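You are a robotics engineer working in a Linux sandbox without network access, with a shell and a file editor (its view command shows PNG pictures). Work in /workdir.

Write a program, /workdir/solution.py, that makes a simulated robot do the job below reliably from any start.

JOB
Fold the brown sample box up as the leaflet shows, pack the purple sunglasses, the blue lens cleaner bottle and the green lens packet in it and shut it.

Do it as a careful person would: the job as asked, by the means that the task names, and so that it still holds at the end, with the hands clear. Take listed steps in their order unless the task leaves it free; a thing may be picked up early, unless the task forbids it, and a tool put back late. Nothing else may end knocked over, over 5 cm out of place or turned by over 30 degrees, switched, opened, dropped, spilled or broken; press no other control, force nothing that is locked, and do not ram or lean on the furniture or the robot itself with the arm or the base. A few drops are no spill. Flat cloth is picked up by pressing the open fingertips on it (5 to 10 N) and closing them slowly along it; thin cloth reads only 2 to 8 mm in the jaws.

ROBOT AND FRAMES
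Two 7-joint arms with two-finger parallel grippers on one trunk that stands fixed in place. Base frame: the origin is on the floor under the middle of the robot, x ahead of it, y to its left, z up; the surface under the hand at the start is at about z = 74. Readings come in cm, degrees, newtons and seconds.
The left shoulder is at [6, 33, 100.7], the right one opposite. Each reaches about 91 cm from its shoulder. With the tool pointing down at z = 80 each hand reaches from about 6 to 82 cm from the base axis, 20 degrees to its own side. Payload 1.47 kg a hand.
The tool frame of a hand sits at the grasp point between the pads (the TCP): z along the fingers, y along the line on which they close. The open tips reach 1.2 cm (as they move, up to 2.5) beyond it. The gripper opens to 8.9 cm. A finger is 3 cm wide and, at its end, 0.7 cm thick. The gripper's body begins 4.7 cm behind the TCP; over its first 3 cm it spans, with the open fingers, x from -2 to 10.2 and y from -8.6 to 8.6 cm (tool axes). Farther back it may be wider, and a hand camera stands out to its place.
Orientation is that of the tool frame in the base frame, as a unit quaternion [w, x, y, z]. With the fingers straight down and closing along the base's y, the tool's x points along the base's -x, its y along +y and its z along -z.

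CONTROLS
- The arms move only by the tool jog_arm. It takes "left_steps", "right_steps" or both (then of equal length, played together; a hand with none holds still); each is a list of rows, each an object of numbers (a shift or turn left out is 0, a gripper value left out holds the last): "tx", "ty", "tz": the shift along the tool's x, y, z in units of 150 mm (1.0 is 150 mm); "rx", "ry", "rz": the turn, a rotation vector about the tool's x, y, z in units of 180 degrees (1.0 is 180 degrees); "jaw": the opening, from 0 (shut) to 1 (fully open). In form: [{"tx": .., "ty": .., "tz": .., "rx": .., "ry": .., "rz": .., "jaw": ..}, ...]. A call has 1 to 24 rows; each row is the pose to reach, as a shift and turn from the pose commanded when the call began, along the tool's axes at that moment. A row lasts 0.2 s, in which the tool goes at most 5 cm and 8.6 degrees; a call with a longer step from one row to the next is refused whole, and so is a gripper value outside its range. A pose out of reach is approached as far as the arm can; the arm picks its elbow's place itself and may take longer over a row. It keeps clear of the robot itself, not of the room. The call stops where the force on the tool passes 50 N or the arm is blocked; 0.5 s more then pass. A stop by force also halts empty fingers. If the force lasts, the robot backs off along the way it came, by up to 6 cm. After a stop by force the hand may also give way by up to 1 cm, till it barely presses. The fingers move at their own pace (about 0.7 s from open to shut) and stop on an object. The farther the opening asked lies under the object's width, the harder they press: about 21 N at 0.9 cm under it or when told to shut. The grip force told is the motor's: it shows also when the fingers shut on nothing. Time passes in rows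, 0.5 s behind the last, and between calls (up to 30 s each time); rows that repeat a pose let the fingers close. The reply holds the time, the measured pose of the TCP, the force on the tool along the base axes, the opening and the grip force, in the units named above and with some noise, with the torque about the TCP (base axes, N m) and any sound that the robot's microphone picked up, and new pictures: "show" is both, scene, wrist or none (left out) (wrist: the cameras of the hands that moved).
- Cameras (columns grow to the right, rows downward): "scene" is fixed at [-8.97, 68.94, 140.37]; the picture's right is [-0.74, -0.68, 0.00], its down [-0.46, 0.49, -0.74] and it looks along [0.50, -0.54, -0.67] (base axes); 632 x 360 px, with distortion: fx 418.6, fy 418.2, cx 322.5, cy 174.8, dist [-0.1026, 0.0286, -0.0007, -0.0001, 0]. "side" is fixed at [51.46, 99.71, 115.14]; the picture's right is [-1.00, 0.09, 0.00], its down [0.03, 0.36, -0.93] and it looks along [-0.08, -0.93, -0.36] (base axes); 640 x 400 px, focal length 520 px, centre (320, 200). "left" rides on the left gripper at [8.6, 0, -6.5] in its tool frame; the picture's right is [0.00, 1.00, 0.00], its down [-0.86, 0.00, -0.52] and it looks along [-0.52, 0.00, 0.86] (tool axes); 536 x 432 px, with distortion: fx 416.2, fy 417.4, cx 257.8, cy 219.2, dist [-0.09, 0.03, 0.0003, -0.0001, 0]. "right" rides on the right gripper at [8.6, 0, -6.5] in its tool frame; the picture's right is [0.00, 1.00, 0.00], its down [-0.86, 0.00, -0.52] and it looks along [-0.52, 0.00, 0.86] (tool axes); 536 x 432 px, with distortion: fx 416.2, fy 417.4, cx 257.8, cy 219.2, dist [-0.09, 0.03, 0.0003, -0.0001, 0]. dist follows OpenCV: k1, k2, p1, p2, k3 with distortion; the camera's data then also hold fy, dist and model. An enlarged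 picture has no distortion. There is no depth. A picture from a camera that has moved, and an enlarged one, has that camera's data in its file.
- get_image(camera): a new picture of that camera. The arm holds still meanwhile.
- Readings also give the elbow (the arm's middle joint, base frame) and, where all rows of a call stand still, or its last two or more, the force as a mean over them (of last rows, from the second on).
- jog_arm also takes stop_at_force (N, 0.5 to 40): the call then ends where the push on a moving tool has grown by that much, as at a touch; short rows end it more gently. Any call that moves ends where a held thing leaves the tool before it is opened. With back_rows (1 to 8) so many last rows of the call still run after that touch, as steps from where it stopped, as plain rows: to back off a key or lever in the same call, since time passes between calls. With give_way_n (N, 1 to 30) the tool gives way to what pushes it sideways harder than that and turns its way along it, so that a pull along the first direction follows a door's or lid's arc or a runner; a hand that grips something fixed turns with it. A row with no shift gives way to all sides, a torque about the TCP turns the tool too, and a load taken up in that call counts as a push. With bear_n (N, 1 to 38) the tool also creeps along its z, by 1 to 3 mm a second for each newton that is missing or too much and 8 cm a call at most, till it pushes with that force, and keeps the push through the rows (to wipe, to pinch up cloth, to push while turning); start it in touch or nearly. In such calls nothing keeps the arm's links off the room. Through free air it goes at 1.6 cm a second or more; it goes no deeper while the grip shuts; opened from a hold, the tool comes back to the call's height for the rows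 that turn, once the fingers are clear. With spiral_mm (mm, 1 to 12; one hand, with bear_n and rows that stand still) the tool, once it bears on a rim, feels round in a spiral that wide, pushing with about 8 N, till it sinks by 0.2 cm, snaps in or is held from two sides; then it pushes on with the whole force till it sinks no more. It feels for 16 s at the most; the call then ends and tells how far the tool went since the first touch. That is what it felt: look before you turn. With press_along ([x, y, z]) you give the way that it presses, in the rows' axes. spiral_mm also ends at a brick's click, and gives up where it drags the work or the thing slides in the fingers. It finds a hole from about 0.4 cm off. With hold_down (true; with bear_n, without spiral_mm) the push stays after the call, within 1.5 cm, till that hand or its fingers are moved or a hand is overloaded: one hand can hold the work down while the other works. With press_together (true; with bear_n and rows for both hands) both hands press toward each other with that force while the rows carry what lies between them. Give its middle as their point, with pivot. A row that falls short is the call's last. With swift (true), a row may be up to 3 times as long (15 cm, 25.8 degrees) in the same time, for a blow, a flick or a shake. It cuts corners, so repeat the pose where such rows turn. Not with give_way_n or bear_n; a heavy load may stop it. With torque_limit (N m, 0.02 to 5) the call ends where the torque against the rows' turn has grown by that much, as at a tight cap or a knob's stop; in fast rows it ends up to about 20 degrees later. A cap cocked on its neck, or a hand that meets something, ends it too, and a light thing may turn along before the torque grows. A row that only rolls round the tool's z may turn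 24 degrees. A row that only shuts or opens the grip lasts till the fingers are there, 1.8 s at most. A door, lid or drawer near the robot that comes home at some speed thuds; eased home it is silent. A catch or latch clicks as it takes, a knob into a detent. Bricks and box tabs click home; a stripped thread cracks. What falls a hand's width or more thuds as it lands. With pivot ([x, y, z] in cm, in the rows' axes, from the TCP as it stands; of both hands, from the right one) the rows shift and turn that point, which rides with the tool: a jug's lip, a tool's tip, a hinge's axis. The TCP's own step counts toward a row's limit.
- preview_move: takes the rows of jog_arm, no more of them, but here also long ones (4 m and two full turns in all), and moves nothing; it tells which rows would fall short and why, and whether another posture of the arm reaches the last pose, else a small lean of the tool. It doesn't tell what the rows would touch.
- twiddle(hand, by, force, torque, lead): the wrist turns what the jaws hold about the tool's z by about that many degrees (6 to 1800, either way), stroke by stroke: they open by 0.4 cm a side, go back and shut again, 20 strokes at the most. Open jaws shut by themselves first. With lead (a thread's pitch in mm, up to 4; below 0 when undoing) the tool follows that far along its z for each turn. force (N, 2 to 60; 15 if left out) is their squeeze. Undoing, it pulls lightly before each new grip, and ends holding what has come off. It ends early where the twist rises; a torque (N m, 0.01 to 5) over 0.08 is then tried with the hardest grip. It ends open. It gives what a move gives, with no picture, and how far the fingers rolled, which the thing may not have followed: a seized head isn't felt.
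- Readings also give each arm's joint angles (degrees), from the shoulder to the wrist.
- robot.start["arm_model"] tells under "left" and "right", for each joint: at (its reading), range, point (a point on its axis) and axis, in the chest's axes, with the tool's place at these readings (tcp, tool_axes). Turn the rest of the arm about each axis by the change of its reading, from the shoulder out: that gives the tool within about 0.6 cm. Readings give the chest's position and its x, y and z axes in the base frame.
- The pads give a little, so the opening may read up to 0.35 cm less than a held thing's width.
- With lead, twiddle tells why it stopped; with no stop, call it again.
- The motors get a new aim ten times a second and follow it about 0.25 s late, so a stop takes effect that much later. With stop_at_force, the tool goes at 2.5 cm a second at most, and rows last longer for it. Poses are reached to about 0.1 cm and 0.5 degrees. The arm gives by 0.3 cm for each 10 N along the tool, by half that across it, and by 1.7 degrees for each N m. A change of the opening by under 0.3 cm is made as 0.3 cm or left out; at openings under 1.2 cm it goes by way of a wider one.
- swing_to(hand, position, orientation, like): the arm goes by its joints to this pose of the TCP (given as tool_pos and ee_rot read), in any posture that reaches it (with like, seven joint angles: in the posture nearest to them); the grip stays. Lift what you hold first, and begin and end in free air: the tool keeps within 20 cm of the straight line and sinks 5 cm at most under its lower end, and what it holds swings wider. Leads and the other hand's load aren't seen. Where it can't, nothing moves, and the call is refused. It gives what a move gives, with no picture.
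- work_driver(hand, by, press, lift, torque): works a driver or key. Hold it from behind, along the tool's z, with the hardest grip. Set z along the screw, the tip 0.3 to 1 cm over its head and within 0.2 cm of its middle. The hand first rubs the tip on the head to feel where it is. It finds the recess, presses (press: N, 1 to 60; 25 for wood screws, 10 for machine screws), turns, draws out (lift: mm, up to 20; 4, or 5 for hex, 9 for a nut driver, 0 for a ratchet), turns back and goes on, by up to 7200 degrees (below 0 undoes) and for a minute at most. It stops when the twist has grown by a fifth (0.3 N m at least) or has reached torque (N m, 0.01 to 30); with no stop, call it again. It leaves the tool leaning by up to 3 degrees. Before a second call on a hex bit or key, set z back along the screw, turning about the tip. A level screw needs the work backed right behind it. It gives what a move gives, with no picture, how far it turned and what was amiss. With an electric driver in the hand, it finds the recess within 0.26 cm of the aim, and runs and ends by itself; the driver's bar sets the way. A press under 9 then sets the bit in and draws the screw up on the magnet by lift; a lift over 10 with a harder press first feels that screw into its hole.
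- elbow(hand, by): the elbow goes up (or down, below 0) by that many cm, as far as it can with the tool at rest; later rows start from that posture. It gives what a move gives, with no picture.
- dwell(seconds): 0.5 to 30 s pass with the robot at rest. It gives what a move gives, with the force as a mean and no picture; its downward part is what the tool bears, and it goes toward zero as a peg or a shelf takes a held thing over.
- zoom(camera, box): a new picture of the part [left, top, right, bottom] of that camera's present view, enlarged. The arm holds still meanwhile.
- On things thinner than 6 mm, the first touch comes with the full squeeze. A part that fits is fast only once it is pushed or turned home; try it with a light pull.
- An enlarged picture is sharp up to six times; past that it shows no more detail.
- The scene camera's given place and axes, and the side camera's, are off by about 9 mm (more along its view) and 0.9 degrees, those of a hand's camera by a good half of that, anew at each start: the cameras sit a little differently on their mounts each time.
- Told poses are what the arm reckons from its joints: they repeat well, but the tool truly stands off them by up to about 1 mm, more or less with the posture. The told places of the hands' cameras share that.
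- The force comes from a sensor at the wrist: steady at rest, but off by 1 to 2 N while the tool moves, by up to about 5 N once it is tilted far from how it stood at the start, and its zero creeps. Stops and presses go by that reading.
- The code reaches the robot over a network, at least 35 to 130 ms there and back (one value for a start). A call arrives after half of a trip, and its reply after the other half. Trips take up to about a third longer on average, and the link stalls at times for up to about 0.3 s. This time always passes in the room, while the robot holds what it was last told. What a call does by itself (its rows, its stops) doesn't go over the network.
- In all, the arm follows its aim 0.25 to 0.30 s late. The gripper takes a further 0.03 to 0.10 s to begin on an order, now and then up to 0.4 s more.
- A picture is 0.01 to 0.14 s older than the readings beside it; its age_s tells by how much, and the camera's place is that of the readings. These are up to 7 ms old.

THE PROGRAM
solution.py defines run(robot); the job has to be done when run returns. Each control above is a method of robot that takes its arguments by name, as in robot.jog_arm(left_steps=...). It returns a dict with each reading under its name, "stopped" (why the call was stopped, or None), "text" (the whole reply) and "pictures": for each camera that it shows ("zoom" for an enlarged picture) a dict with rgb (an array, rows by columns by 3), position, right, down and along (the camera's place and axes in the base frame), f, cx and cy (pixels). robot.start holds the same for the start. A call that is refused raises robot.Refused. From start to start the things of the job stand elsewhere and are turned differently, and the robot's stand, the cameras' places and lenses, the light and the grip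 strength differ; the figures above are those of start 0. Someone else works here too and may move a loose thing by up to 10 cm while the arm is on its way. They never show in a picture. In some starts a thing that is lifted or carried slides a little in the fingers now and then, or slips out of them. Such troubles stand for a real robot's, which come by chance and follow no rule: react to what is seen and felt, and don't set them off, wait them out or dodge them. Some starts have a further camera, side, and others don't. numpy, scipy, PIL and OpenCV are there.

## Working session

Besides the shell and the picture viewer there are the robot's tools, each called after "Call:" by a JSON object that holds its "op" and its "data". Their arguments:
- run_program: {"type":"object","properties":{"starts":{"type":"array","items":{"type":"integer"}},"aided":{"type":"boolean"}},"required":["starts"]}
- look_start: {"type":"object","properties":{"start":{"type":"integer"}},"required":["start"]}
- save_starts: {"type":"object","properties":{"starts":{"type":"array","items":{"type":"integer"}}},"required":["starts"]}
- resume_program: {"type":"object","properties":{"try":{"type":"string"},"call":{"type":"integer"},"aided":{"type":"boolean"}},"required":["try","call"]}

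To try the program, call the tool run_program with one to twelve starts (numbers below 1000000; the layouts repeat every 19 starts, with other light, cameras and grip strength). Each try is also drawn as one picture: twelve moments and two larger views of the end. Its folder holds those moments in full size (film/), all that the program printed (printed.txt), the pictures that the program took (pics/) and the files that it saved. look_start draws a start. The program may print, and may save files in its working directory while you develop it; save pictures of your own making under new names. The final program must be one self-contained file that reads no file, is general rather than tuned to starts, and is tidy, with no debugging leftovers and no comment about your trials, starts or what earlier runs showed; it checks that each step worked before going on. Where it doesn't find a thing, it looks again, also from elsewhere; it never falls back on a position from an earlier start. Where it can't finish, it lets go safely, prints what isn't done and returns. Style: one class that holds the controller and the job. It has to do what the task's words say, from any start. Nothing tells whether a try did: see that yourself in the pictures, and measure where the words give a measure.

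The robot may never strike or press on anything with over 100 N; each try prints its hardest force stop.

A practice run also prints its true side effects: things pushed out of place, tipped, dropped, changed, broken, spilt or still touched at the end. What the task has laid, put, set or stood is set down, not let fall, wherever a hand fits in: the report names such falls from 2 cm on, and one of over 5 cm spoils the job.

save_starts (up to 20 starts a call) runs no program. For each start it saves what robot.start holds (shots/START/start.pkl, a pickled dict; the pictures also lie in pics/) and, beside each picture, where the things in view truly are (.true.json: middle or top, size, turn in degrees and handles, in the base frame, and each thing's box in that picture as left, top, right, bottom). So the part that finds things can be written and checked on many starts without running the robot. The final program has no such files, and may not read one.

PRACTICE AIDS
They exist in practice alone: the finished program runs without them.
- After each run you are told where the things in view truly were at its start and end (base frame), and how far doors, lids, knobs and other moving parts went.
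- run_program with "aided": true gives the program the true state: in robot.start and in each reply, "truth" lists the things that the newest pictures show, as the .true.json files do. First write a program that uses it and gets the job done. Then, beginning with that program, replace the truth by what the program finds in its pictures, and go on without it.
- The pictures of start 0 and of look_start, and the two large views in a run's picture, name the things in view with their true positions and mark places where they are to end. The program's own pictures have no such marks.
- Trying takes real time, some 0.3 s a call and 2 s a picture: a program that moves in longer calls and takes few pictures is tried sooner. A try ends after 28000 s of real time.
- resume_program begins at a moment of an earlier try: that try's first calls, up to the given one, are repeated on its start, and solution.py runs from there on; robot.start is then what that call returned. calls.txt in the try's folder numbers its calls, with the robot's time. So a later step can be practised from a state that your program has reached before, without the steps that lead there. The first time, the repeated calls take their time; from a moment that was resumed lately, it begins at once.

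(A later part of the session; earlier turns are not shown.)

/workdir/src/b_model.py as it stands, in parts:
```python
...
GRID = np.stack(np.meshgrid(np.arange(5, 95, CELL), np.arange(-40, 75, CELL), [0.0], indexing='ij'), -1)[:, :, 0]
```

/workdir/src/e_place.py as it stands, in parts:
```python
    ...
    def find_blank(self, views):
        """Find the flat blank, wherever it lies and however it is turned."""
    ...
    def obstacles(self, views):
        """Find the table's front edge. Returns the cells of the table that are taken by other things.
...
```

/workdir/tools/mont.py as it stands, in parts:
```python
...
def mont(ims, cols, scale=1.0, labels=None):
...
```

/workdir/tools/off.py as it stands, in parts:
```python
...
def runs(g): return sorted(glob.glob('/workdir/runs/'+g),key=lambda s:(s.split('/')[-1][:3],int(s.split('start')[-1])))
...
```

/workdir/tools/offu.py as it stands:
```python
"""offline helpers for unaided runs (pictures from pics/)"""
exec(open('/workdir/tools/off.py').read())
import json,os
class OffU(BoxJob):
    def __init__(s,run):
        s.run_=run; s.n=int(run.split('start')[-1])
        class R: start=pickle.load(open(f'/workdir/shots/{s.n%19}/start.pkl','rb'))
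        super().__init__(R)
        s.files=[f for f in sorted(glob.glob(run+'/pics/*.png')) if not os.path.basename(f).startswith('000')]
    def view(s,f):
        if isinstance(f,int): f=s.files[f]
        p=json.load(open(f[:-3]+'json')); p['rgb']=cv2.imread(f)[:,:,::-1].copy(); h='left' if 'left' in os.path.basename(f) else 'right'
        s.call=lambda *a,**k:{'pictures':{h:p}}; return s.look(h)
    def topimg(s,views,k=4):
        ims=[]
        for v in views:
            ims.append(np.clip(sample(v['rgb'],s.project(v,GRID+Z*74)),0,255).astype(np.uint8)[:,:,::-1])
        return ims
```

Call:
{"op": "run_program", "data": {"starts": [114,57,76,95,38,105,113]}}

```text
start 114: the program ran to its end; ended at 134 s after 71 calls; force stops 1, the hardest at 50 N; side effects: none; picture: runs/071_start114/film.png
truly, at the start (base frame, cm): brown sample box middle [40.6, 20.2, 74.1], turned 11.0 degrees; purple sunglasses middle [34.0, -14.5, 76.3], turned 34.0 degrees; brown sample box inside top [40.5, 20.3, 74.3], turned 11.0 degrees; blue lens cleaner bottle middle [34.9, -24.1, 75.6], turned 38.0 degrees; green lens packet middle [42.0, -19.4, 75.4], turned 29.0 degrees; goods tray middle [36.7, -18.7, 74.5], turned 34.0 degrees; purple sunglasses inner arm middle [33.2, -13.9, 75.2], turned to -0.0 degrees (shut 0.0, open 86.0); purple sunglasses outer arm middle [33.7, -13.6, 74.8], turned to 0.6 degrees (shut 0.0, open 86.0); brown sample box front wall middle [42.4, 10.7, 74.1], turned to -0.0 degrees (shut 90.0, open 0.0); brown sample box wall top middle [42.9, 8.1, 74.1], turned to -0.0 degrees (shut 90.0, open 0.0); brown sample box inner wall middle [43.4, 5.6, 74.1], turned to 0.0 degrees (shut 90.0, open 0.0); brown sample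 box right front ear middle [53.7, 12.6, 74.1], turned to -0.0 degrees (shut 90.0, open 0.0); brown sample box right side middle [51.8, 22.4, 74.1], turned to 0.0 degrees (shut 90.0, open 0.0); brown sample box left front ear middle [31.3, 8.2, 74.1], turned to -0.0 degrees (shut 90.0, open 0.0); brown sample box left side middle [29.4, 18.0, 74.1], turned to 0.0 degrees (shut 90.0, open 0.0); brown sample box back wall middle [38.7, 29.7, 74.1], turned to -0.0 degrees (shut 90.0, open 0.0)
truly, at the end (base frame, cm): brown sample box middle [36.9, 15.2, 74.2], turned -90.0 degrees; purple sunglasses middle [34.0, -14.5, 76.3], turned 34.0 degrees; brown sample box inside top [37.1, 15.1, 74.3], turned -90.0 degrees; blue lens cleaner bottle middle [34.9, -24.1, 75.6], turned 38.0 degrees; green lens packet middle [42.0, -19.4, 75.4], turned 29.0 degrees; brown sample box left side middle [37.0, 26.6, 74.2], turned to -0.0 degrees (shut 90.0, open 0.0); brown sample box right side middle [36.8, 3.7, 74.2], turned to -0.0 degrees (shut 90.0, open 0.0); brown sample box left back ear middle [46.6, 26.5, 74.2], turned to 0.1 degrees (shut 90.0, open 0.0); brown sample box right back ear middle [46.4, 3.7, 74.2], turned to 0.2 degrees (shut 90.0, open 0.0); brown sample box left front ear middle [27.1, 26.6, 74.2], turned to 0.1 degrees (shut 90.0, open 0.0); brown sample box right front ear middle [26.9, 3.8, 74.2], turned to 0.2 degrees (shut 90.0, open 0.0); brown sample box back wall middle [46.6, 15.1, 74.2], turned to -0.0 degrees (shut 90.0, open 0.0); brown sample box left lid wing middle [56.1, 25.4, 74.2], turned to 0.1 degrees (shut 90.0, open 0.0); purple sunglasses inner arm middle [33.2, -13.9, 75.2], turned to -0.0 degrees (shut 0.0, open 86.0); purple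 sunglasses outer arm middle [33.7, -13.6, 74.8], turned to 0.6 degrees (shut 0.0, open 86.0); brown sample box right lid wing middle [55.9, 4.6, 74.2], turned to 0.1 degrees (shut 90.0, open 0.0)
truly, parts that move: purple sunglasses inner arm turns from 0 (shut) to 86 (open) degrees: -0 at the start, -0 to -0 on the way, -0 at the end; purple sunglasses outer arm turns from 0 (shut) to 86 (open) degrees: 0.6 at the start, 0.6 to 0.6 on the way, 0.6 at the end; brown sample box front wall turns from 90 (shut) to 0 (open) degrees: -0 at the start, -0 to -0 on the way, 0 at the end; brown sample box wall top turns from 90 (shut) to 0 (open) degrees: -0 at the start, -0 to 0.1 on the way, 0.1 at the end; brown sample box inner wall turns from 90 (shut) to 0 (open) degrees: 0 at the start, 0 to 0 on the way, 0 at the end; brown sample box right front ear turns from 90 (shut) to 0 (open) degrees: -0 at the start, -0 to 0.2 on the way, 0.2 at the end; brown sample box right side turns from 90 (shut) to 0 (open) degrees: 0 at the start, 0 to 0.1 on the way, -0 at the end; brown sample box left front ear turns from 90 (shut) to 0 (open) degrees: -0 at the start, -0 to 0.1 on the way, 0.1 at the end
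drag is broken off: stopped in row 15 (left hand): the force on the tool passed its limit at 50 N (the readings are from after the stop); the commanded pose is now the measured one
room 68.0

start 57: the program ran to its end; ended at 105 s after 54 calls; force stops 0; side effects: none; picture: runs/071_start57/film.png
truly, at the start (base frame, cm): brown sample box middle [40.6, 20.2, 74.1], turned 11.0 degrees; purple sunglasses middle [34.0, -14.5, 76.3], turned 34.0 degrees; brown sample box inside top [40.5, 20.3, 74.3], turned 11.0 degrees; blue lens cleaner bottle middle [34.9, -24.1, 75.6], turned 38.0 degrees; green lens packet middle [42.0, -19.4, 75.4], turned 29.0 degrees; brown sample box front wall middle [42.4, 10.7, 74.1], turned to -0.0 degrees (shut 90.0, open 0.0); brown sample box wall top middle [42.9, 8.1, 74.1], turned to -0.0 degrees (shut 90.0, open 0.0); brown sample box right side middle [51.8, 22.4, 74.1], turned to 0.0 degrees (shut 90.0, open 0.0); goods tray middle [36.7, -18.7, 74.5], turned 34.0 degrees; purple sunglasses inner arm middle [33.2, -13.9, 75.2], turned to -0.0 degrees (shut 0.0, open 86.0); purple sunglasses outer arm middle [33.7, -13.6, 74.8], turned to 0.6 degrees (shut 0.0, open 86.0); brown sample box right front ear middle [53.7, 12.6, 74.1], turned to -0.0 degrees (shut 90.0, open 0.0); brown sample box back wall middle [38.7, 29.7, 74.1], turned to -0.0 degrees (shut 90.0, open 0.0); brown sample box inner wall middle [43.4, 5.6, 74.1], turned to 0.0 degrees (shut 90.0, open 0.0); brown sample box left side middle [29.4, 18.0, 74.1], turned to 0.0 degrees (shut 90.0, open 0.0); brown sample box left front ear middle [31.3, 8.2, 74.1], turned to -0.0 degrees (shut 90.0, open 0.0)
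truly, at the end (base frame, cm): brown sample box middle [37.1, 15.0, 74.2], turned -86.0 degrees; purple sunglasses middle [34.0, -14.5, 76.3], turned 34.0 degrees; brown sample box inside top [37.3, 15.0, 74.3], turned -86.0 degrees; blue lens cleaner bottle middle [34.9, -24.1, 75.6], turned 38.0 degrees; green lens packet middle [42.0, -19.4, 75.4], turned 29.0 degrees; brown sample box right side middle [37.9, 3.6, 74.2], turned to -0.0 degrees (shut 90.0, open 0.0); brown sample box left side middle [36.3, 26.4, 74.2], turned to -0.0 degrees (shut 90.0, open 0.0); brown sample box right back ear middle [47.5, 4.3, 74.2], turned to 0.1 degrees (shut 90.0, open 0.0); brown sample box left back ear middle [45.9, 27.0, 74.2], turned to 0.1 degrees (shut 90.0, open 0.0); brown sample box right front ear middle [28.0, 2.9, 74.2], turned to 0.1 degrees (shut 90.0, open 0.0); brown sample box left front ear middle [26.4, 25.7, 74.2], turned to 0.1 degrees (shut 90.0, open 0.0); brown sample box back wall middle [46.7, 15.7, 74.2], turned to -0.0 degrees (shut 90.0, open 0.0); brown sample box right lid wing middle [56.9, 6.0, 74.2], turned to 0.1 degrees (shut 90.0, open 0.0); brown sample box left lid wing middle [55.4, 26.7, 74.2], turned to 0.1 degrees (shut 90.0, open 0.0); purple sunglasses inner arm middle [33.2, -13.9, 75.2], turned to -0.0 degrees (shut 0.0, open 86.0); purple sunglasses outer arm middle [33.7, -13.6, 74.8], turned to 0.6 degrees (shut 0.0, open 86.0)
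truly, parts that move: brown sample box front wall turns from 90 (shut) to 0 (open) degrees: -0 at the start, -0 to -0 on the way, 0 at the end; brown sample box wall top turns from 90 (shut) to 0 (open) degrees: -0 at the start, -0 to 0.1 on the way, 0.1 at the end; brown sample box right side turns from 90 (shut) to 0 (open) degrees: 0 at the start, 0 to 0 on the way, -0 at the end; purple sunglasses inner arm turns from 0 (shut) to 86 (open) degrees: -0 at the start, -0 to -0 on the way, -0 at the end; purple sunglasses outer arm turns from 0 (shut) to 86 (open) degrees: 0.6 at the start, 0.6 to 0.6 on the way, 0.6 at the end; brown sample box right front ear turns from 90 (shut) to 0 (open) degrees: -0 at the start, -0 to 0.1 on the way, 0.1 at the end; brown sample box back wall turns from 90 (shut) to 0 (open) degrees: -0 at the start, -0 to -0 on the way, -0 at the end; brown sample box inner wall turns from 90 (shut) to 0 (open) degrees: 0 at the start, 0 to 0 on the way, -0 at the end
room 67.5

start 76: the program ran to its end; ended at 126 s after 68 calls; force stops 0; side effects: none; picture: runs/071_start76/film.png
truly, at the start (base frame, cm): brown sample box middle [40.6, 20.2, 74.1], turned 11.0 degrees; purple sunglasses middle [34.0, -14.5, 76.3], turned 34.0 degrees; brown sample box inside top [40.5, 20.3, 74.3], turned 11.0 degrees; blue lens cleaner bottle middle [34.9, -24.1, 75.6], turned 38.0 degrees; green lens packet middle [42.0, -19.4, 75.4], turned 29.0 degrees; brown sample box front wall middle [42.4, 10.7, 74.1], turned to -0.0 degrees (shut 90.0, open 0.0); brown sample box wall top middle [42.9, 8.1, 74.1], turned to -0.0 degrees (shut 90.0, open 0.0); brown sample box inner wall middle [43.4, 5.6, 74.1], turned to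 0.0 degrees (shut 90.0, open 0.0); goods tray middle [36.7, -18.7, 74.5], turned 34.0 degrees; brown sample box right front ear middle [53.7, 12.6, 74.1], turned to -0.0 degrees (shut 90.0, open 0.0); brown sample box right side middle [51.8, 22.4, 74.1], turned to 0.0 degrees (shut 90.0, open 0.0); brown sample box left front ear middle [31.3, 8.2, 74.1], turned to -0.0 degrees (shut 90.0, open 0.0); brown sample box left side middle [29.4, 18.0, 74.1], turned to 0.0 degrees (shut 90.0, open 0.0); brown sample box back wall middle [38.7, 29.7, 74.1], turned to -0.0 degrees (shut 90.0, open 0.0); purple sunglasses inner arm middle [33.2, -13.9, 75.2], turned to -0.0 degrees (shut 0.0, open 86.0); purple sunglasses outer arm middle [33.7, -13.6, 74.8], turned to 0.6 degrees (shut 0.0, open 86.0)
truly, at the end (base frame, cm): brown sample box middle [36.9, 15.3, 74.2], turned -91.0 degrees; purple sunglasses middle [34.0, -14.5, 76.3], turned 34.0 degrees; brown sample box inside top [37.1, 15.3, 74.3], turned -91.0 degrees; blue lens cleaner bottle middle [34.9, -24.1, 75.6], turned 38.0 degrees; green lens packet middle [42.0, -19.4, 75.4], turned 29.0 degrees; brown sample box right side middle [36.8, 3.9, 74.2], turned to 0.0 degrees (shut 90.0, open 0.0); brown sample box left side middle [37.0, 26.8, 74.2], turned to -0.0 degrees (shut 90.0, open 0.0); brown sample box right back ear middle [46.4, 3.9, 74.2], turned to 0.1 degrees (shut 90.0, open 0.0); brown sample box left back ear middle [46.6, 26.6, 74.2], turned to 0.1 degrees (shut 90.0, open 0.0); brown sample box right front ear middle [26.9, 4.0, 74.2], turned to 0.1 degrees (shut 90.0, open 0.0); brown sample box left front ear middle [27.1, 26.8, 74.2], turned to 0.0 degrees (shut 90.0, open 0.0); brown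 sample box back wall middle [46.6, 15.3, 74.2], turned to -0.0 degrees (shut 90.0, open 0.0); purple sunglasses inner arm middle [33.2, -13.9, 75.2], turned to -0.0 degrees (shut 0.0, open 86.0); purple sunglasses outer arm middle [33.7, -13.6, 74.8], turned to 0.6 degrees (shut 0.0, open 86.0); brown sample box right lid wing middle [56.0, 4.8, 74.2], turned to 0.0 degrees (shut 90.0, open 0.0); brown sample box left lid wing middle [56.1, 25.6, 74.2], turned to 0.1 degrees (shut 90.0, open 0.0)
truly, parts that move: brown sample box front wall turns from 90 (shut) to 0 (open) degrees: -0 at the start, -0 to -0 on the way, 0 at the end; brown sample box wall top turns from 90 (shut) to 0 (open) degrees: -0 at the start, -0 to 0.2 on the way, 0.1 at the end; brown sample box inner wall turns from 90 (shut) to 0 (open) degrees: 0 at the start, 0 to 0 on the way, -0 at the end; brown sample box right front ear turns from 90 (shut) to 0 (open) degrees: -0 at the start, -0 to 0.1 on the way, 0.1 at the end; brown sample box right side turns from 90 (shut) to 0 (open) degrees: 0 at the start, 0 to 0 on the way, 0 at the end; brown sample box left front ear turns from 90 (shut) to 0 (open) degrees: -0 at the start, -0 to -0 on the way, 0 at the end; brown sample box left side turns from 90 (shut) to 0 (open) degrees: 0 at the start, 0 to 0.1 on the way, -0 at the end; brown sample box back wall turns from 90 (shut) to 0 (open) degrees: -0 at the start, -0 to -0 on the way, -0 at the end
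room 68.5

start 95: the program ran to its end; ended at 105 s after 54 calls; force stops 0; side effects: none; picture: runs/071_start95/film.png
truly, at the start (base frame, cm): brown sample box middle [40.6, 20.2, 74.1], turned 11.0 degrees; purple sunglasses middle [34.0, -14.5, 76.3], turned 34.0 degrees; brown sample box inside top [40.5, 20.3, 74.3], turned 11.0 degrees; blue lens cleaner bottle middle [34.9, -24.1, 75.6], turned 38.0 degrees; green lens packet middle [42.0, -19.4, 75.4], turned 29.0 degrees; brown sample box front wall middle [42.4, 10.7, 74.1], turned to -0.0 degrees (shut 90.0, open 0.0); brown sample box wall top middle [42.9, 8.1, 74.1], turned to -0.0 degrees (shut 90.0, open 0.0); brown sample box inner wall middle [43.4, 5.6, 74.1], turned to 0.0 degrees (shut 90.0, open 0.0); goods tray middle [36.7, -18.7, 74.5], turned 34.0 degrees; brown sample box right front ear middle [53.7, 12.6, 74.1], turned to -0.0 degrees (shut 90.0, open 0.0); brown sample box right side middle [51.8, 22.4, 74.1], turned to 0.0 degrees (shut 90.0, open 0.0); brown sample box left front ear middle [31.3, 8.2, 74.1], turned to -0.0 degrees (shut 90.0, open 0.0); purple sunglasses inner arm middle [33.2, -13.9, 75.2], turned to -0.0 degrees (shut 0.0, open 86.0); purple sunglasses outer arm middle [33.7, -13.6, 74.8], turned to 0.6 degrees (shut 0.0, open 86.0); brown sample box left side middle [29.4, 18.0, 74.1], turned to 0.0 degrees (shut 90.0, open 0.0); brown sample box back wall middle [38.7, 29.7, 74.1], turned to -0.0 degrees (shut 90.0, open 0.0)
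truly, at the end (base frame, cm): brown sample box middle [36.9, 14.9, 74.2], turned -87.0 degrees; purple sunglasses middle [34.0, -14.5, 76.3], turned 34.0 degrees; brown sample box inside top [37.1, 14.9, 74.3], turned -87.0 degrees; blue lens cleaner bottle middle [34.9, -24.1, 75.6], turned 38.0 degrees; green lens packet middle [42.0, -19.4, 75.4], turned 29.0 degrees; brown sample box right side middle [37.5, 3.5, 74.2], turned to -0.0 degrees (shut 90.0, open 0.0); brown sample box left side middle [36.3, 26.3, 74.2], turned to -0.0 degrees (shut 90.0, open 0.0); brown sample box right back ear middle [47.1, 4.0, 74.2], turned to 0.1 degrees (shut 90.0, open 0.0); brown sample box left back ear middle [45.9, 26.8, 74.2], turned to 0.1 degrees (shut 90.0, open 0.0); brown sample box right front ear middle [27.6, 3.0, 74.2], turned to 0.0 degrees (shut 90.0, open 0.0); brown sample box left front ear middle [26.4, 25.8, 74.2], turned to 0.1 degrees (shut 90.0, open 0.0); brown sample box back wall middle [46.6, 15.4, 74.2], turned to -0.0 degrees (shut 90.0, open 0.0); purple sunglasses inner arm middle [33.2, -13.9, 75.2], turned to -0.0 degrees (shut 0.0, open 86.0); purple sunglasses outer arm middle [33.7, -13.6, 74.8], turned to 0.6 degrees (shut 0.0, open 86.0); brown sample box right lid wing middle [56.5, 5.5, 74.2], turned to 0.0 degrees (shut 90.0, open 0.0); brown sample box left lid wing middle [55.5, 26.3, 74.2], turned to 0.1 degrees (shut 90.0, open 0.0)
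truly, parts that move: brown sample box front wall turns from 90 (shut) to 0 (open) degrees: -0 at the start, -0 to -0 on the way, 0 at the end; brown sample box wall top turns from 90 (shut) to 0 (open) degrees: -0 at the start, -0 to 0.1 on the way, 0.1 at the end; brown sample box inner wall turns from 90 (shut) to 0 (open) degrees: 0 at the start, 0 to 0 on the way, 0 at the end; brown sample box right front ear turns from 90 (shut) to 0 (open) degrees: -0 at the start, -0 to -0 on the way, 0 at the end; brown sample box right side turns from 90 (shut) to 0 (open) degrees: 0 at the start, 0 to 0 on the way, -0 at the end; brown sample box left front ear turns from 90 (shut) to 0 (open) degrees: -0 at the start, -0 to 0.1 on the way, 0.1 at the end; purple sunglasses inner arm turns from 0 (shut) to 86 (open) degrees: -0 at the start, -0 to -0 on the way, -0 at the end; purple sunglasses outer arm turns from 0 (shut) to 86 (open) degrees: 0.6 at the start, 0.6 to 0.6 on the way, 0.6 at the end
room 67.5

start 38: the program ran to its end; ended at 99 s after 54 calls; force stops 0; side effects: none; picture: runs/071_start38/film.png
truly, at the start (base frame, cm): brown sample box middle [40.6, 20.2, 74.1], turned 11.0 degrees; purple sunglasses middle [34.0, -14.5, 76.3], turned 34.0 degrees; brown sample box inside top [40.5, 20.3, 74.3], turned 11.0 degrees; blue lens cleaner bottle middle [34.9, -24.1, 75.6], turned 38.0 degrees; green lens packet middle [42.0, -19.4, 75.4], turned 29.0 degrees; brown sample box right side middle [51.8, 22.3, 74.1], turned to 0.0 degrees (shut 90.0, open 0.0); brown sample box right front ear middle [53.7, 12.6, 74.1], turned to -0.0 degrees (shut 90.0, open 0.0); brown sample box front wall middle [42.4, 10.7, 74.1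], turned to -0.0 degrees (shut 90.0, open 0.0); brown sample box wall top middle [42.9, 8.1, 74.1], turned to -0.0 degrees (shut 90.0, open 0.0); brown sample box inner wall middle [43.4, 5.6, 74.1], turned to 0.0 degrees (shut 90.0, open 0.0); brown sample box right back ear middle [49.9, 31.8, 74.1], turned to 0.0 degrees (shut 90.0, open 0.0); brown sample box back wall middle [38.7, 29.7, 74.1], turned to -0.0 degrees (shut 90.0, open 0.0); brown sample box left side middle [29.4, 18.0, 74.1], turned to 0.0 degrees (shut 90.0, open 0.0); brown sample box left front ear middle [31.3, 8.2, 74.1], turned to -0.0 degrees (shut 90.0, open 0.0); goods tray middle [36.7, -18.7, 74.5], turned 34.0 degrees; purple sunglasses inner arm middle [33.1, -13.9, 75.2], turned to -0.0 degrees (shut 0.0, open 86.0)
truly, at the end (base frame, cm): brown sample box middle [37.2, 14.3, 74.2], turned -87.0 degrees; purple sunglasses middle [34.0, -14.5, 76.3], turned 34.0 degrees; brown sample box inside top [37.4, 14.3, 74.3], turned -87.0 degrees; blue lens cleaner bottle middle [34.9, -24.1, 75.6], turned 38.0 degrees; green lens packet middle [42.0, -19.4, 75.4], turned 29.0 degrees; brown sample box right side middle [37.7, 2.9, 74.2], turned to -0.0 degrees (shut 90.0, open 0.0); brown sample box left side middle [36.7, 25.7, 74.2], turned to -0.0 degrees (shut 90.0, open 0.0); brown sample box left back ear middle [46.4, 26.1, 74.2], turned to 0.1 degrees (shut 90.0, open 0.0); brown sample box right back ear middle [47.4, 3.4, 74.2], turned to 0.1 degrees (shut 90.0, open 0.0); brown sample box right front ear middle [27.8, 2.5, 74.2], turned to 0.1 degrees (shut 90.0, open 0.0); brown sample box left front ear middle [26.8, 25.3, 74.2], turned to 0.1 degrees (shut 90.0, open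 0.0); brown sample box back wall middle [46.9, 14.8, 74.2], turned to -0.0 degrees (shut 90.0, open 0.0); purple sunglasses inner arm middle [33.1, -13.9, 75.2], turned to -0.0 degrees (shut 0.0, open 86.0); purple sunglasses outer arm middle [33.7, -13.6, 74.8], turned to 0.6 degrees (shut 0.0, open 86.0); brown sample box left lid wing middle [55.9, 25.6, 74.2], turned to 0.0 degrees (shut 90.0, open 0.0); brown sample box right lid wing middle [56.8, 4.8, 74.2], turned to 0.1 degrees (shut 90.0, open 0.0)
truly, parts that move: brown sample box right side turns from 90 (shut) to 0 (open) degrees: 0 at the start, 0 to 0 on the way, -0 at the end; brown sample box right front ear turns from 90 (shut) to 0 (open) degrees: -0 at the start, -0 to 0.1 on the way, 0.1 at the end; brown sample box front wall turns from 90 (shut) to 0 (open) degrees: -0 at the start, -0 to -0 on the way, 0 at the end; brown sample box wall top turns from 90 (shut) to 0 (open) degrees: -0 at the start, -0 to 0.2 on the way, 0.2 at the end; brown sample box inner wall turns from 90 (shut) to 0 (open) degrees: 0 at the start, 0 to 0 on the way, -0 at the end; brown sample box right back ear turns from 90 (shut) to 0 (open) degrees: 0 at the start, 0 to 0.1 on the way, 0.1 at the end; brown sample box back wall turns from 90 (shut) to 0 (open) degrees: -0 at the start, -0 to -0 on the way, -0 at the end; brown sample box left side turns from 90 (shut) to 0 (open) degrees: 0 at the start, 0 to 0 on the way, -0 at the end
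room 68.0

start 105: the program ran to its end; ended at 75 s after 40 calls; force stops 0; side effects: none; picture: runs/071_start105/film.png
truly, at the start (base frame, cm): brown sample box middle [48.6, 23.7, 74.1], turned -117.0 degrees; purple sunglasses middle [49.3, -4.8, 76.3], turned 43.0 degrees; brown sample box inside top [48.8, 23.7, 74.3], turned -117.0 degrees; blue lens cleaner bottle middle [51.6, -14.1, 75.6], turned 46.0 degrees; green lens packet middle [57.9, -8.4, 75.4], turned 37.0 degrees; purple sunglasses inner arm middle [48.4, -4.2, 75.2], turned to -0.0 degrees (shut 0.0, open 86.0); purple sunglasses outer arm middle [48.9, -3.8, 74.8], turned to 0.6 degrees (shut 0.0, open 86.0); goods tray middle [52.6, -8.5, 74.5], turned 42.0 degrees; brown sample box front wall middle [40.0, 28.1, 74.1], turned to -0.0 degrees (shut 90.0, open 0.0); brown sample box wall top middle [37.7, 29.3, 74.1], turned to -0.0 degrees (shut 90.0, open 0.0); brown sample box right front ear middle [34.6, 18.1, 74.1], turned to -0.0 degrees (shut 90.0, open 0.0); brown sample box inner wall middle [35.4, 30.4, 74.1], turned to 0.0 degrees (shut 90.0, open 0.0); brown sample box right side middle [43.5, 13.6, 74.1], turned to 0.0 degrees (shut 90.0, open 0.0); brown sample box right back ear middle [52.0, 9.2, 74.1], turned to 0.0 degrees (shut 90.0, open 0.0); brown sample box right lid wing middle [61.0, 5.8, 74.1], turned to 0.0 degrees (shut 90.0, open 0.0); brown sample box left front ear middle [45.0, 38.4, 74.1], turned to -0.0 degrees (shut 90.0, open 0.0)
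truly, at the end (base frame, cm): brown sample box middle [40.5, 22.4, 74.2], turned -90.0 degrees; purple sunglasses middle [49.3, -4.8, 76.3], turned 43.0 degrees; brown sample box inside top [40.6, 22.4, 74.3], turned -90.0 degrees; blue lens cleaner bottle middle [51.6, -14.1, 75.6], turned 46.0 degrees; green lens packet middle [57.9, -8.4, 75.4], turned 37.0 degrees; brown sample box left side middle [40.5, 33.8, 74.1], turned to -0.0 degrees (shut 90.0, open 0.0); brown sample box right side middle [40.5, 10.9, 74.2], turned to 0.0 degrees (shut 90.0, open 0.0); brown sample box left back ear middle [50.1, 33.7, 74.2], turned to 0.1 degrees (shut 90.0, open 0.0); brown sample box right back ear middle [50.1, 11.0, 74.2], turned to 0.1 degrees (shut 90.0, open 0.0); purple sunglasses inner arm middle [48.4, -4.2, 75.2], turned to -0.0 degrees (shut 0.0, open 86.0); brown sample box left front ear middle [30.5, 33.8, 74.2], turned to 0.1 degrees (shut 90.0, open 0.0); purple sunglasses outer arm middle [48.9, -3.8, 74.8], turned to 0.6 degrees (shut 0.0, open 86.0); brown sample box right front ear middle [30.5, 10.9, 74.2], turned to 0.1 degrees (shut 90.0, open 0.0); brown sample box back wall middle [50.1, 22.4, 74.1], turned to -0.0 degrees (shut 90.0, open 0.0); brown sample box left lid wing middle [59.6, 32.8, 74.2], turned to 0.0 degrees (shut 90.0, open 0.0); brown sample box right lid wing middle [59.6, 12.0, 74.2], turned to 0.0 degrees (shut 90.0, open 0.0)
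truly, parts that move: purple sunglasses inner arm turns from 0 (shut) to 86 (open) degrees: -0 at the start, -0 to -0 on the way, -0 at the end; purple sunglasses outer arm turns from 0 (shut) to 86 (open) degrees: 0.6 at the start, 0.6 to 0.6 on the way, 0.6 at the end; brown sample box front wall turns from 90 (shut) to 0 (open) degrees: -0 at the start, -0 to -0 on the way, 0 at the end; brown sample box wall top turns from 90 (shut) to 0 (open) degrees: -0 at the start, -0 to -0 on the way, -0 at the end; brown sample box right front ear turns from 90 (shut) to 0 (open) degrees: -0 at the start, -0 to 0.1 on the way, 0.1 at the end; brown sample box inner wall turns from 90 (shut) to 0 (open) degrees: 0 at the start, 0 to 0 on the way, -0 at the end; brown sample box right side turns from 90 (shut) to 0 (open) degrees: 0 at the start, 0 to 0 on the way, 0 at the end; brown sample box right back ear turns from 90 (shut) to 0 (open) degrees: 0 at the start, 0 to 0.1 on the way, 0.1 at the end
room 77.5

start 113: the program ran to its end; ended at 103 s after 54 calls; force stops 0; side effects: none; picture: runs/071_start113/film.png
truly, at the start (base frame, cm): brown sample box middle [51.7, 7.4, 74.1], turned -17.0 degrees; purple sunglasses middle [50.9, -22.2, 76.3], turned -53.0 degrees; brown sample box inside top [51.7, 7.5, 74.3], turned -17.0 degrees; blue lens cleaner bottle middle [41.4, -23.5, 75.6], turned -50.0 degrees; green lens packet middle [46.4, -30.4, 75.4], turned -59.0 degrees; brown sample box left side middle [40.8, 10.8, 74.1], turned to 0.0 degrees (shut 90.0, open 0.0); brown sample box front wall middle [48.8, -1.9, 74.1], turned to -0.0 degrees (shut 90.0, open 0.0); brown sample box left front ear middle [37.8, 1.3, 74.1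], turned to -0.0 degrees (shut 90.0, open 0.0); brown sample box wall top middle [48.0, -4.3, 74.1], turned to -0.0 degrees (shut 90.0, open 0.0); goods tray middle [46.9, -25.1, 74.5], turned -54.0 degrees; brown sample box back wall middle [54.6, 16.6, 74.1], turned to -0.0 degrees (shut 90.0, open 0.0); brown sample box left back ear middle [43.7, 19.9, 74.1], turned to 0.0 degrees (shut 90.0, open 0.0); brown sample box inner wall middle [47.2, -6.8, 74.1], turned to 0.0 degrees (shut 90.0, open 0.0); purple sunglasses inner arm middle [51.5, -21.3, 75.2], turned to -0.0 degrees (shut 0.0, open 86.0); purple sunglasses outer arm middle [51.9, -21.9, 74.8], turned to 0.6 degrees (shut 0.0, open 86.0); brown sample box right side middle [62.6, 4.0, 74.1], turned to 0.0 degrees (shut 90.0, open 0.0)
truly, at the end (base frame, cm): brown sample box middle [41.2, 15.3, 74.2], turned -87.0 degrees; purple sunglasses middle [50.9, -22.2, 76.3], turned -53.0 degrees; brown sample box inside top [41.4, 15.3, 74.3], turned -87.0 degrees; blue lens cleaner bottle middle [41.4, -23.5, 75.6], turned -50.0 degrees; green lens packet middle [46.4, -30.4, 75.4], turned -59.0 degrees; brown sample box left side middle [40.6, 26.7, 74.2], turned to -0.0 degrees (shut 90.0, open 0.0); brown sample box right side middle [41.9, 3.9, 74.1], turned to -0.0 degrees (shut 90.0, open 0.0); brown sample box right back ear middle [51.5, 4.5, 74.2], turned to 0.1 degrees (shut 90.0, open 0.0); brown sample box left back ear middle [50.2, 27.2, 74.2], turned to 0.1 degrees (shut 90.0, open 0.0); brown sample box left front ear middle [30.7, 26.1, 74.2], turned to 0.1 degrees (shut 90.0, open 0.0); brown sample box right front ear middle [32.0, 3.4, 74.2], turned to 0.0 degrees (shut 90.0, open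 0.0); brown sample box back wall middle [50.9, 15.8, 74.2], turned to -0.0 degrees (shut 90.0, open 0.0); brown sample box right lid wing middle [60.9, 6.0, 74.2], turned to 0.0 degrees (shut 90.0, open 0.0); brown sample box left lid wing middle [59.8, 26.7, 74.2], turned to 0.1 degrees (shut 90.0, open 0.0); brown sample box front wall middle [31.6, 14.8, 74.2], turned to 0.0 degrees (shut 90.0, open 0.0); brown sample box wall top middle [29.0, 14.6, 74.2], turned to 0.0 degrees (shut 90.0, open 0.0)
truly, parts that move: brown sample box left side turns from 90 (shut) to 0 (open) degrees: 0 at the start, 0 to 0.1 on the way, -0 at the end; brown sample box front wall turns from 90 (shut) to 0 (open) degrees: -0 at the start, -0.1 to -0 on the way, 0 at the end; brown sample box left front ear turns from 90 (shut) to 0 (open) degrees: -0 at the start, -0 to 0.1 on the way, 0.1 at the end; brown sample box wall top turns from 90 (shut) to 0 (open) degrees: -0 at the start, -0 to -0 on the way, 0 at the end; brown sample box back wall turns from 90 (shut) to 0 (open) degrees: -0 at the start, -0 to -0 on the way, -0 at the end; brown sample box left back ear turns from 90 (shut) to 0 (open) degrees: 0 at the start, 0 to 0.1 on the way, 0.1 at the end; brown sample box inner wall turns from 90 (shut) to 0 (open) degrees: 0 at the start, 0 to 0.1 on the way, 0.1 at the end; purple sunglasses inner arm turns from 0 (shut) to 86 (open) degrees: -0 at the start, -0 to -0 on the way, -0 at the end
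room 77.0
```

```bash
cd /workdir && cat runs/071_start114/log.txt | cut -c1-170; cat > tmp/a.py <<'EOF'
exec(open('tools/offu.py').read())
for r in runs('071*'):
    n=int(r.split('start')[-1])
    if n%19: continue
    o=OffU(r); L=[]
    for i in range(len(o.files)-1):
        a,b=[json.load(open(f[:-3]+'json'))['position'] for f in o.files[i:i+2]]
        if abs(a[1]-60.7)<1 and abs(b[1]+33.6)<1:
            v=[o.view(i),o.view(i+1)]; ok=o.find_blank(v); t=o.obstacles(v)
            far=t&(GRID[...,0]>58); c=GRID[far]; k=(c[:,0]-0.3*c[:,1]).argmin()
            L.append(f"({o.box['x']:.1f},{o.box['y']:.1f},{o.box['yaw']:.0f})c{c[k,:2]}")
    print(n,*L)
o=pickle.load(open('runs/071_start114/out.pkl','rb'))
for i,l in enumerate(o['log']):
    if l.get('stopped') and '50 N' in l['stopped']:
        for j in range(i-5,i+2):
            m=o['log'][j]; print(j,m['control'],m['clock'],m['left_tool_pos'],m['left_contact_force'],m['left_joint angles'],m['right_tool_pos'],m['right_contact_force'])
        print(l['text'][:600])
EOF
python3 tmp/a.py
```

```text
  fit#1 1.00  
4 t11 miss [  4.3   4.5 100.9] [ 36.5  15.  -90. ] L[0 0 0] R[0 0 0] 
11 t27 dragged L[-2  5  9] R[ 5 -4 14] 
  fit#5 1.00  
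18 t36 miss [ 1.8  1.9 62.3] [ 36.5  15.  -90. ] L[0 0 0] R[0 0 0] 
25 t53 dragged L[-4  3 10] R[ 5  0 13] 
  fit#9 1.00  
32 t62 miss [-1.6 -0.1 19.4] [ 36.5  15.  -90. ] L[0 0 0] R[0 0 0] 
   !! 39 stopped in row 15 (left hand): the force on the tool passed its limit at 50 N (the readings are from after the stop); the commanded pose is now the measured one
39 t79 TROUBLE drag stopped in row 15 (left hand): the force on the tool passed its limit at 50 N (the readings are from after the stop); the commanded pose is now the me
  fit#13 1.00  
49 t96 miss [1.5 0.  7.1] [ 36.5  15.  -90. ] L[0 0 0] R[0 0 0] 
56 t112 dragged L[-2 -6 15] R[1 4 9] 
  fit#17 1.00  
63 t121 miss [ 0.9 -0.  -0.5] [ 36.5  15.  -90. ] L[0 0 0] R[0 0 0] 
  fit#21 1.00  
38 (40.2,20.7,11)c[66.5 22.5] (37.7,17.2,-25)c[67.  24.5] (33.5,14.9,-72)c[67.5 24.5] (37.0,14.9,-88)c[67.5 24.5]
57 (40.7,20.0,11)c[66.5 24.5] (38.8,17.1,-25)c[67.  25.5] (34.8,14.9,-70)c[67.5 26.5] (37.5,15.2,-86)c[68.  26.5]
76 (40.3,19.5,11)c[66. 24.] (38.6,16.4,-24)c[67.  24.5] (34.4,14.7,-71)c[66.5 24.5] (37.9,14.9,-85)c[68.  24.5] (36.9,15.0,-90)c[68. 24.]
95 (40.3,19.9,11)c[67. 26.] (38.5,17.1,-24)c[67.  25.5] (34.5,14.8,-69)c[67.  26.5] (36.8,15.1,-87)c[67.5 26.5]
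114 (40.8,19.5,11)c[67. 25.] (38.3,16.9,-28)c[67.5 26. ] (34.9,14.9,-71)c[67.5 26.5] (38.0,15.0,-83)c[68.  26.5] (37.4,15.0,-90)c[67.5 25. ]Traceback (most recent call last):
  File "/workdir/tmp/a.py", line 17, in <module>
    m=o['log'][j]; print(j,m['control'],m['clock'],m['left_tool_pos'],m['left_contact_force'],m['left_joint angles'],m['right_tool_pos'],m['right_contact_force'])
                                        ~^^^^^^^^^
KeyError: 'clock'
```

```bash
cd /workdir && cat > tmp/a.py <<'EOF'
import pickle
o=pickle.load(open('runs/071_start114/out.pkl','rb'))
for j in range(33,42):
    m=o['log'][j]
    if 'clock' in m: print(j,m['control'],m['clock'],m['left_tool_pos'],m['left_contact_force'],m['left_joint angles'],m['right_tool_pos'],m['right_contact_force'],m['right_joint angles'])
EOF
python3 tmp/a.py; grep -n "force on the tool" runs/0[4-7]*/log.txt runs/0[67]0*/printed.txt | grep -v '!!' | cut -c1-150
```

```text
33 jog_arm 67.9 [33.09, 25.47, 79.69] [-0.1, -0.1, 0.0] [-4.8, -16.3, 13.7, 166.5, 41.6, 33.7, 62.5] [36.74, 4.03, 79.61] [-0.1, 0.0, 0.1] [27.7, 14.2, 20.9, 137.1, 23.8, 17.7, 115.3]
36 jog_arm 70.9 [33.03, 25.6, 77.08] [-0.1, -0.4, 0.2] [-2.9, -9.1, 13.2, 166.2, 47.4, 27.4, 56.8] [36.74, 4.03, 79.61] [-0.1, 0.0, 0.2] [27.7, 14.2, 20.9, 137.1, 23.8, 17.7, 115.3]
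37 jog_arm 73.7 [33.03, 25.6, 77.08] [0.0, 0.0, 0.0] [-2.9, -9.1, 13.2, 166.2, 47.4, 27.4, 56.8] [36.87, 4.16, 77.11] [-0.4, -0.2, 0.5] [28.0, 18.8, 20.8, 136.5, 24.1, 13.7, 114.1]
38 jog_arm 75.0 [33.03, 25.6, 77.03] [-4.9, -0.7, 14.8] [-2.9, -8.9, 13.3, 166.1, 47.3, 27.2, 56.9] [36.87, 4.17, 77.07] [-2.3, -3.8, 9.9] [28.4, 18.9, 20.4, 136.5, 23.7, 13.6, 114.5]
39 jog_arm 78.8 [39.08, 25.77, 77.09] [-0.5, 0.4, 1.0] [-4.5, 1.0, 11.6, 155.1, 40.0, 27.8, 60.8] [34.99, 4.59, 77.09] [0.0, -0.1, -0.2] [30.0, 17.5, 21.2, 138.5, 25.4, 12.5, 114.8]
40 jog_arm 79.8 [39.07, 25.77, 77.09] [-0.1, 0.1, 0.3] [-4.6, 1.0, 11.6, 155.1, 40.1, 27.7, 60.6] [35.0, 4.6, 77.15] [1.0, 0.4, 1.8] [30.1, 17.4, 21.1, 138.5, 25.4, 12.5, 114.9]
41 jog_arm 83.5 [39.08, 25.77, 77.09] [0.0, -0.1, -0.1] [-4.6, 1.0, 11.6, 155.1, 40.1, 27.7, 60.6] [35.0, 2.39, 97.93] [-0.1, -0.1, -0.2] [25.7, -12.2, 19.1, 131.2, 22.0, 49.6, 121.5]
runs/055_start23/log.txt:46:154 t313 TROUBLE lock_front stopped in row 2 (left hand): the force on the tool passed its limit at 50 N (the readings are
runs/055_start32/log.txt:60:211 t446 TROUBLE fold_wing stopped in row 6 (left hand): the force on the tool passed its limit at 50 N (the readings are 
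runs/071_start114/log.txt:10:39 t79 TROUBLE drag stopped in row 15 (left hand): the force on the tool passed its limit at 50 N (the readings are from 
runs/070_start112/printed.txt:1:lock_front is broken off: stopped in row 2 (left hand): the force on the tool passed its limit at 50 N (the readings a
runs/070_start121/printed.txt:1:lock_front is broken off: stopped in row 2 (left hand): the force on the tool passed its limit at 50 N (the readings a
```

```bash
cd /workdir && sed -n 40,52p runs/055_start23/log.txt | cut -c1-200; cat > tmp/a.py <<'EOF'
import pickle
o=pickle.load(open('runs/055_start23/out.pkl','rb'))
for j in range(147,157):
    m=o['log'][j]
    if 'clock' in m: print(j,m['control'],m['clock'],m['left_tool_pos'],m['left_contact_force'],m['left_joint angles'],m['right_tool_pos'])
EOF
python3 tmp/a.py; ls runs/070_start112/pics | tr '\n' ' ' | sed 's/[0-9]*_[a-z]*.json //g' | cut -c1-900
```

```text
148 t300 risen front=89 rim=5 inner=4 rs=86 lfe=90 rfe=90 L[-1 -3 28] R[ 1 -1  0] e(0.26,0.02,0.4)
149 t303 tipped front=91 rim=64 inner=13 rs=87 lfe=90 rfe=93 L[ 0 -3 27] R[ 0 -3  3] e(0.26,0.12,0.4)
150 t305 opened front=90 rim=69 inner=10 rs=87 lfe=90 rfe=92 L[-1 -3 27] R[1 1 3] e(0.26,0.12,0.4)
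151 t307 low front=91 rim=98 inner=47 rs=90 lfe=90 rfe=92 L[-1 -3 27] R[ 1 -4  9] e(0.26,0.12,0.4)
153 t312 shut front=88 rim=80 inner=86 1.66 L[ 0 -3 28] R[-5  4 -4] e(0.16,0.12,-0.6) tilt1
   !! 154 stopped in row 2 (left hand): the force on the tool passed its limit at 50 N (the readings are from after the stop); the commanded pose is now the measured one
154 t313 TROUBLE lock_front stopped in row 2 (left hand): the force on the tool passed its limit at 50 N (the readings are from after the stop); the commanded pose is now the measured one L[-1 -1  2] 
  fit#30 0.89 e(0.31,0.06,-0.3) front=90/51 ls=92/89 lfe=85/87 lbe=87/85 rs=90/89 rfe=84/86 rbe=98/94
CHECKPOINT fold_front 163
  fit#31 0.74 e(-3.42,-0.02,-0.2) 
174 t352 tipped back=-0 lid=0 0.5 L[0 0 0] R[1 0 2] e(-3.60,0.00,0.0)
176 t355 down back=-0 lid=0 lw=0 L[0 0 0] R[-1  0  5] e(-4.20,-0.20,0.0)
177 t357 swept back=-0 lid=0 lw=0 L[0 0 0] R[-1  0  5] e(-4.20,-0.20,0.0)
147 jog_arm 297.4 [40.53, 18.63, 77.08] [-4.2, 1.7, 27.9] [9.1, 16.1, 1.4, 133.8, 31.1, 52.4, 31.6] [17.8, 9.99, 89.85]
148 jog_arm 300.4 [40.55, 18.63, 77.08] [-3.4, 1.0, 27.7] [9.0, 16.1, 1.4, 133.8, 31.3, 52.4, 31.5] [27.44, 9.96, 84.54]
149 jog_arm 302.8 [40.56, 18.62, 77.09] [-2.9, 0.4, 26.9] [9.0, 16.0, 1.4, 133.9, 31.3, 52.1, 31.5] [31.95, 10.12, 82.16]
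150 jog_arm 304.9 [40.57, 18.62, 77.09] [-2.7, 0.5, 27.4] [9.1, 16.0, 1.4, 133.9, 31.3, 52.1, 31.5] [29.92, 10.07, 82.08]
151 jog_arm 307.4 [40.57, 18.63, 77.09] [-2.6, 0.8, 26.8] [9.1, 16.0, 1.4, 133.9, 31.3, 52.1, 31.5] [29.8, 10.23, 78.27]
152 jog_arm 309.6 [40.6, 18.61, 77.09] [-2.4, 0.1, 26.7] [9.0, 16.0, 1.4, 133.9, 31.4, 52.1, 31.5] [29.37, 10.18, 78.2]
153 jog_arm 312.4 [40.6, 18.58, 77.13] [-2.7, -0.2, 27.9] [9.1, 16.0, 1.5, 133.9, 31.3, 52.2, 31.5] [29.18, 10.13, 78.43]
154 jog_arm 313.2 [40.6, 18.58, 77.14] [-1.5, 0.8, 2.1] [9.0, 16.0, 1.5, 133.8, 31.3, 52.4, 31.6] [29.26, 10.07, 78.48]
155 jog_arm 314.2 [40.6, 18.58, 77.14] [-1.0, 0.6, 2.9] [9.0, 16.0, 1.5, 133.8, 31.4, 52.3, 31.5] [29.18, 10.09, 78.44]
156 jog_arm 317.6 [40.61, 18.6, 77.14] [0.3, 0.2, 2.5] [9.0, 15.9, 1.5, 133.9, 31.4, 52.3, 31.4] [29.04, 10.02, 97.99]
000_left.png 000_right.png 000_scene.png 000_side.png 005_left.png 006_right.png 009_left.png 010_right.png 023_left.png 024_right.png 028_left.png 029_right.png 033_left.png 034_right.png 042_left.png 060_left.png 061_right.png 068_right.png 085_left.png 086_right.png 093_left.png 110_left.png 111_right.png 118_right.png 134_left.png 135_right.png 141_left.png 149_left.png 150_right.png 157_right.png 172_left.png 173_right.png 179_right.png 201_left.png 202_right.png 208_right.png 229_left.png 230_right.png 237_left.png 255_left.png 256_right.png 263_right.png 283_left.png 284_right.png 291_left.png 311_left.png 312_right.png 319_left.png 329_left.png 330_right.png 332_left.png 335_right.png 337_right.png 342_right.png 345_left.png 352_left.png 355_right.png 357_left.png 359_right.png 361_right.png 366_right.png 368_left.png 375_left.png 378_right.png 380_left.png 382_right.png 384_righ
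```

```bash
cd /workdir && cat > tools/ends.py <<'EOF'
"""ends.py NNN: open box and shut box of each try"""
import sys,glob,cv2
sys.path.insert(0,'/workdir/tools'); from mont import mont
ims=[];labs=[]
for r in sorted(glob.glob(f'/workdir/runs/{sys.argv[1]}*'),key=lambda s:int(s.split('start')[-1])):
    L=sorted(glob.glob(r+'/pics/*_left.png')); n=r.split('start')[-1]
    for k in (-3,-1): ims.append(cv2.imread(L[k])); labs.append(n)
cv2.imwrite('/workdir/tmp/v.png',mont(ims,6,0.55,labs))
EOF
python3 tools/ends.py 070
```

```text
(no output)
```

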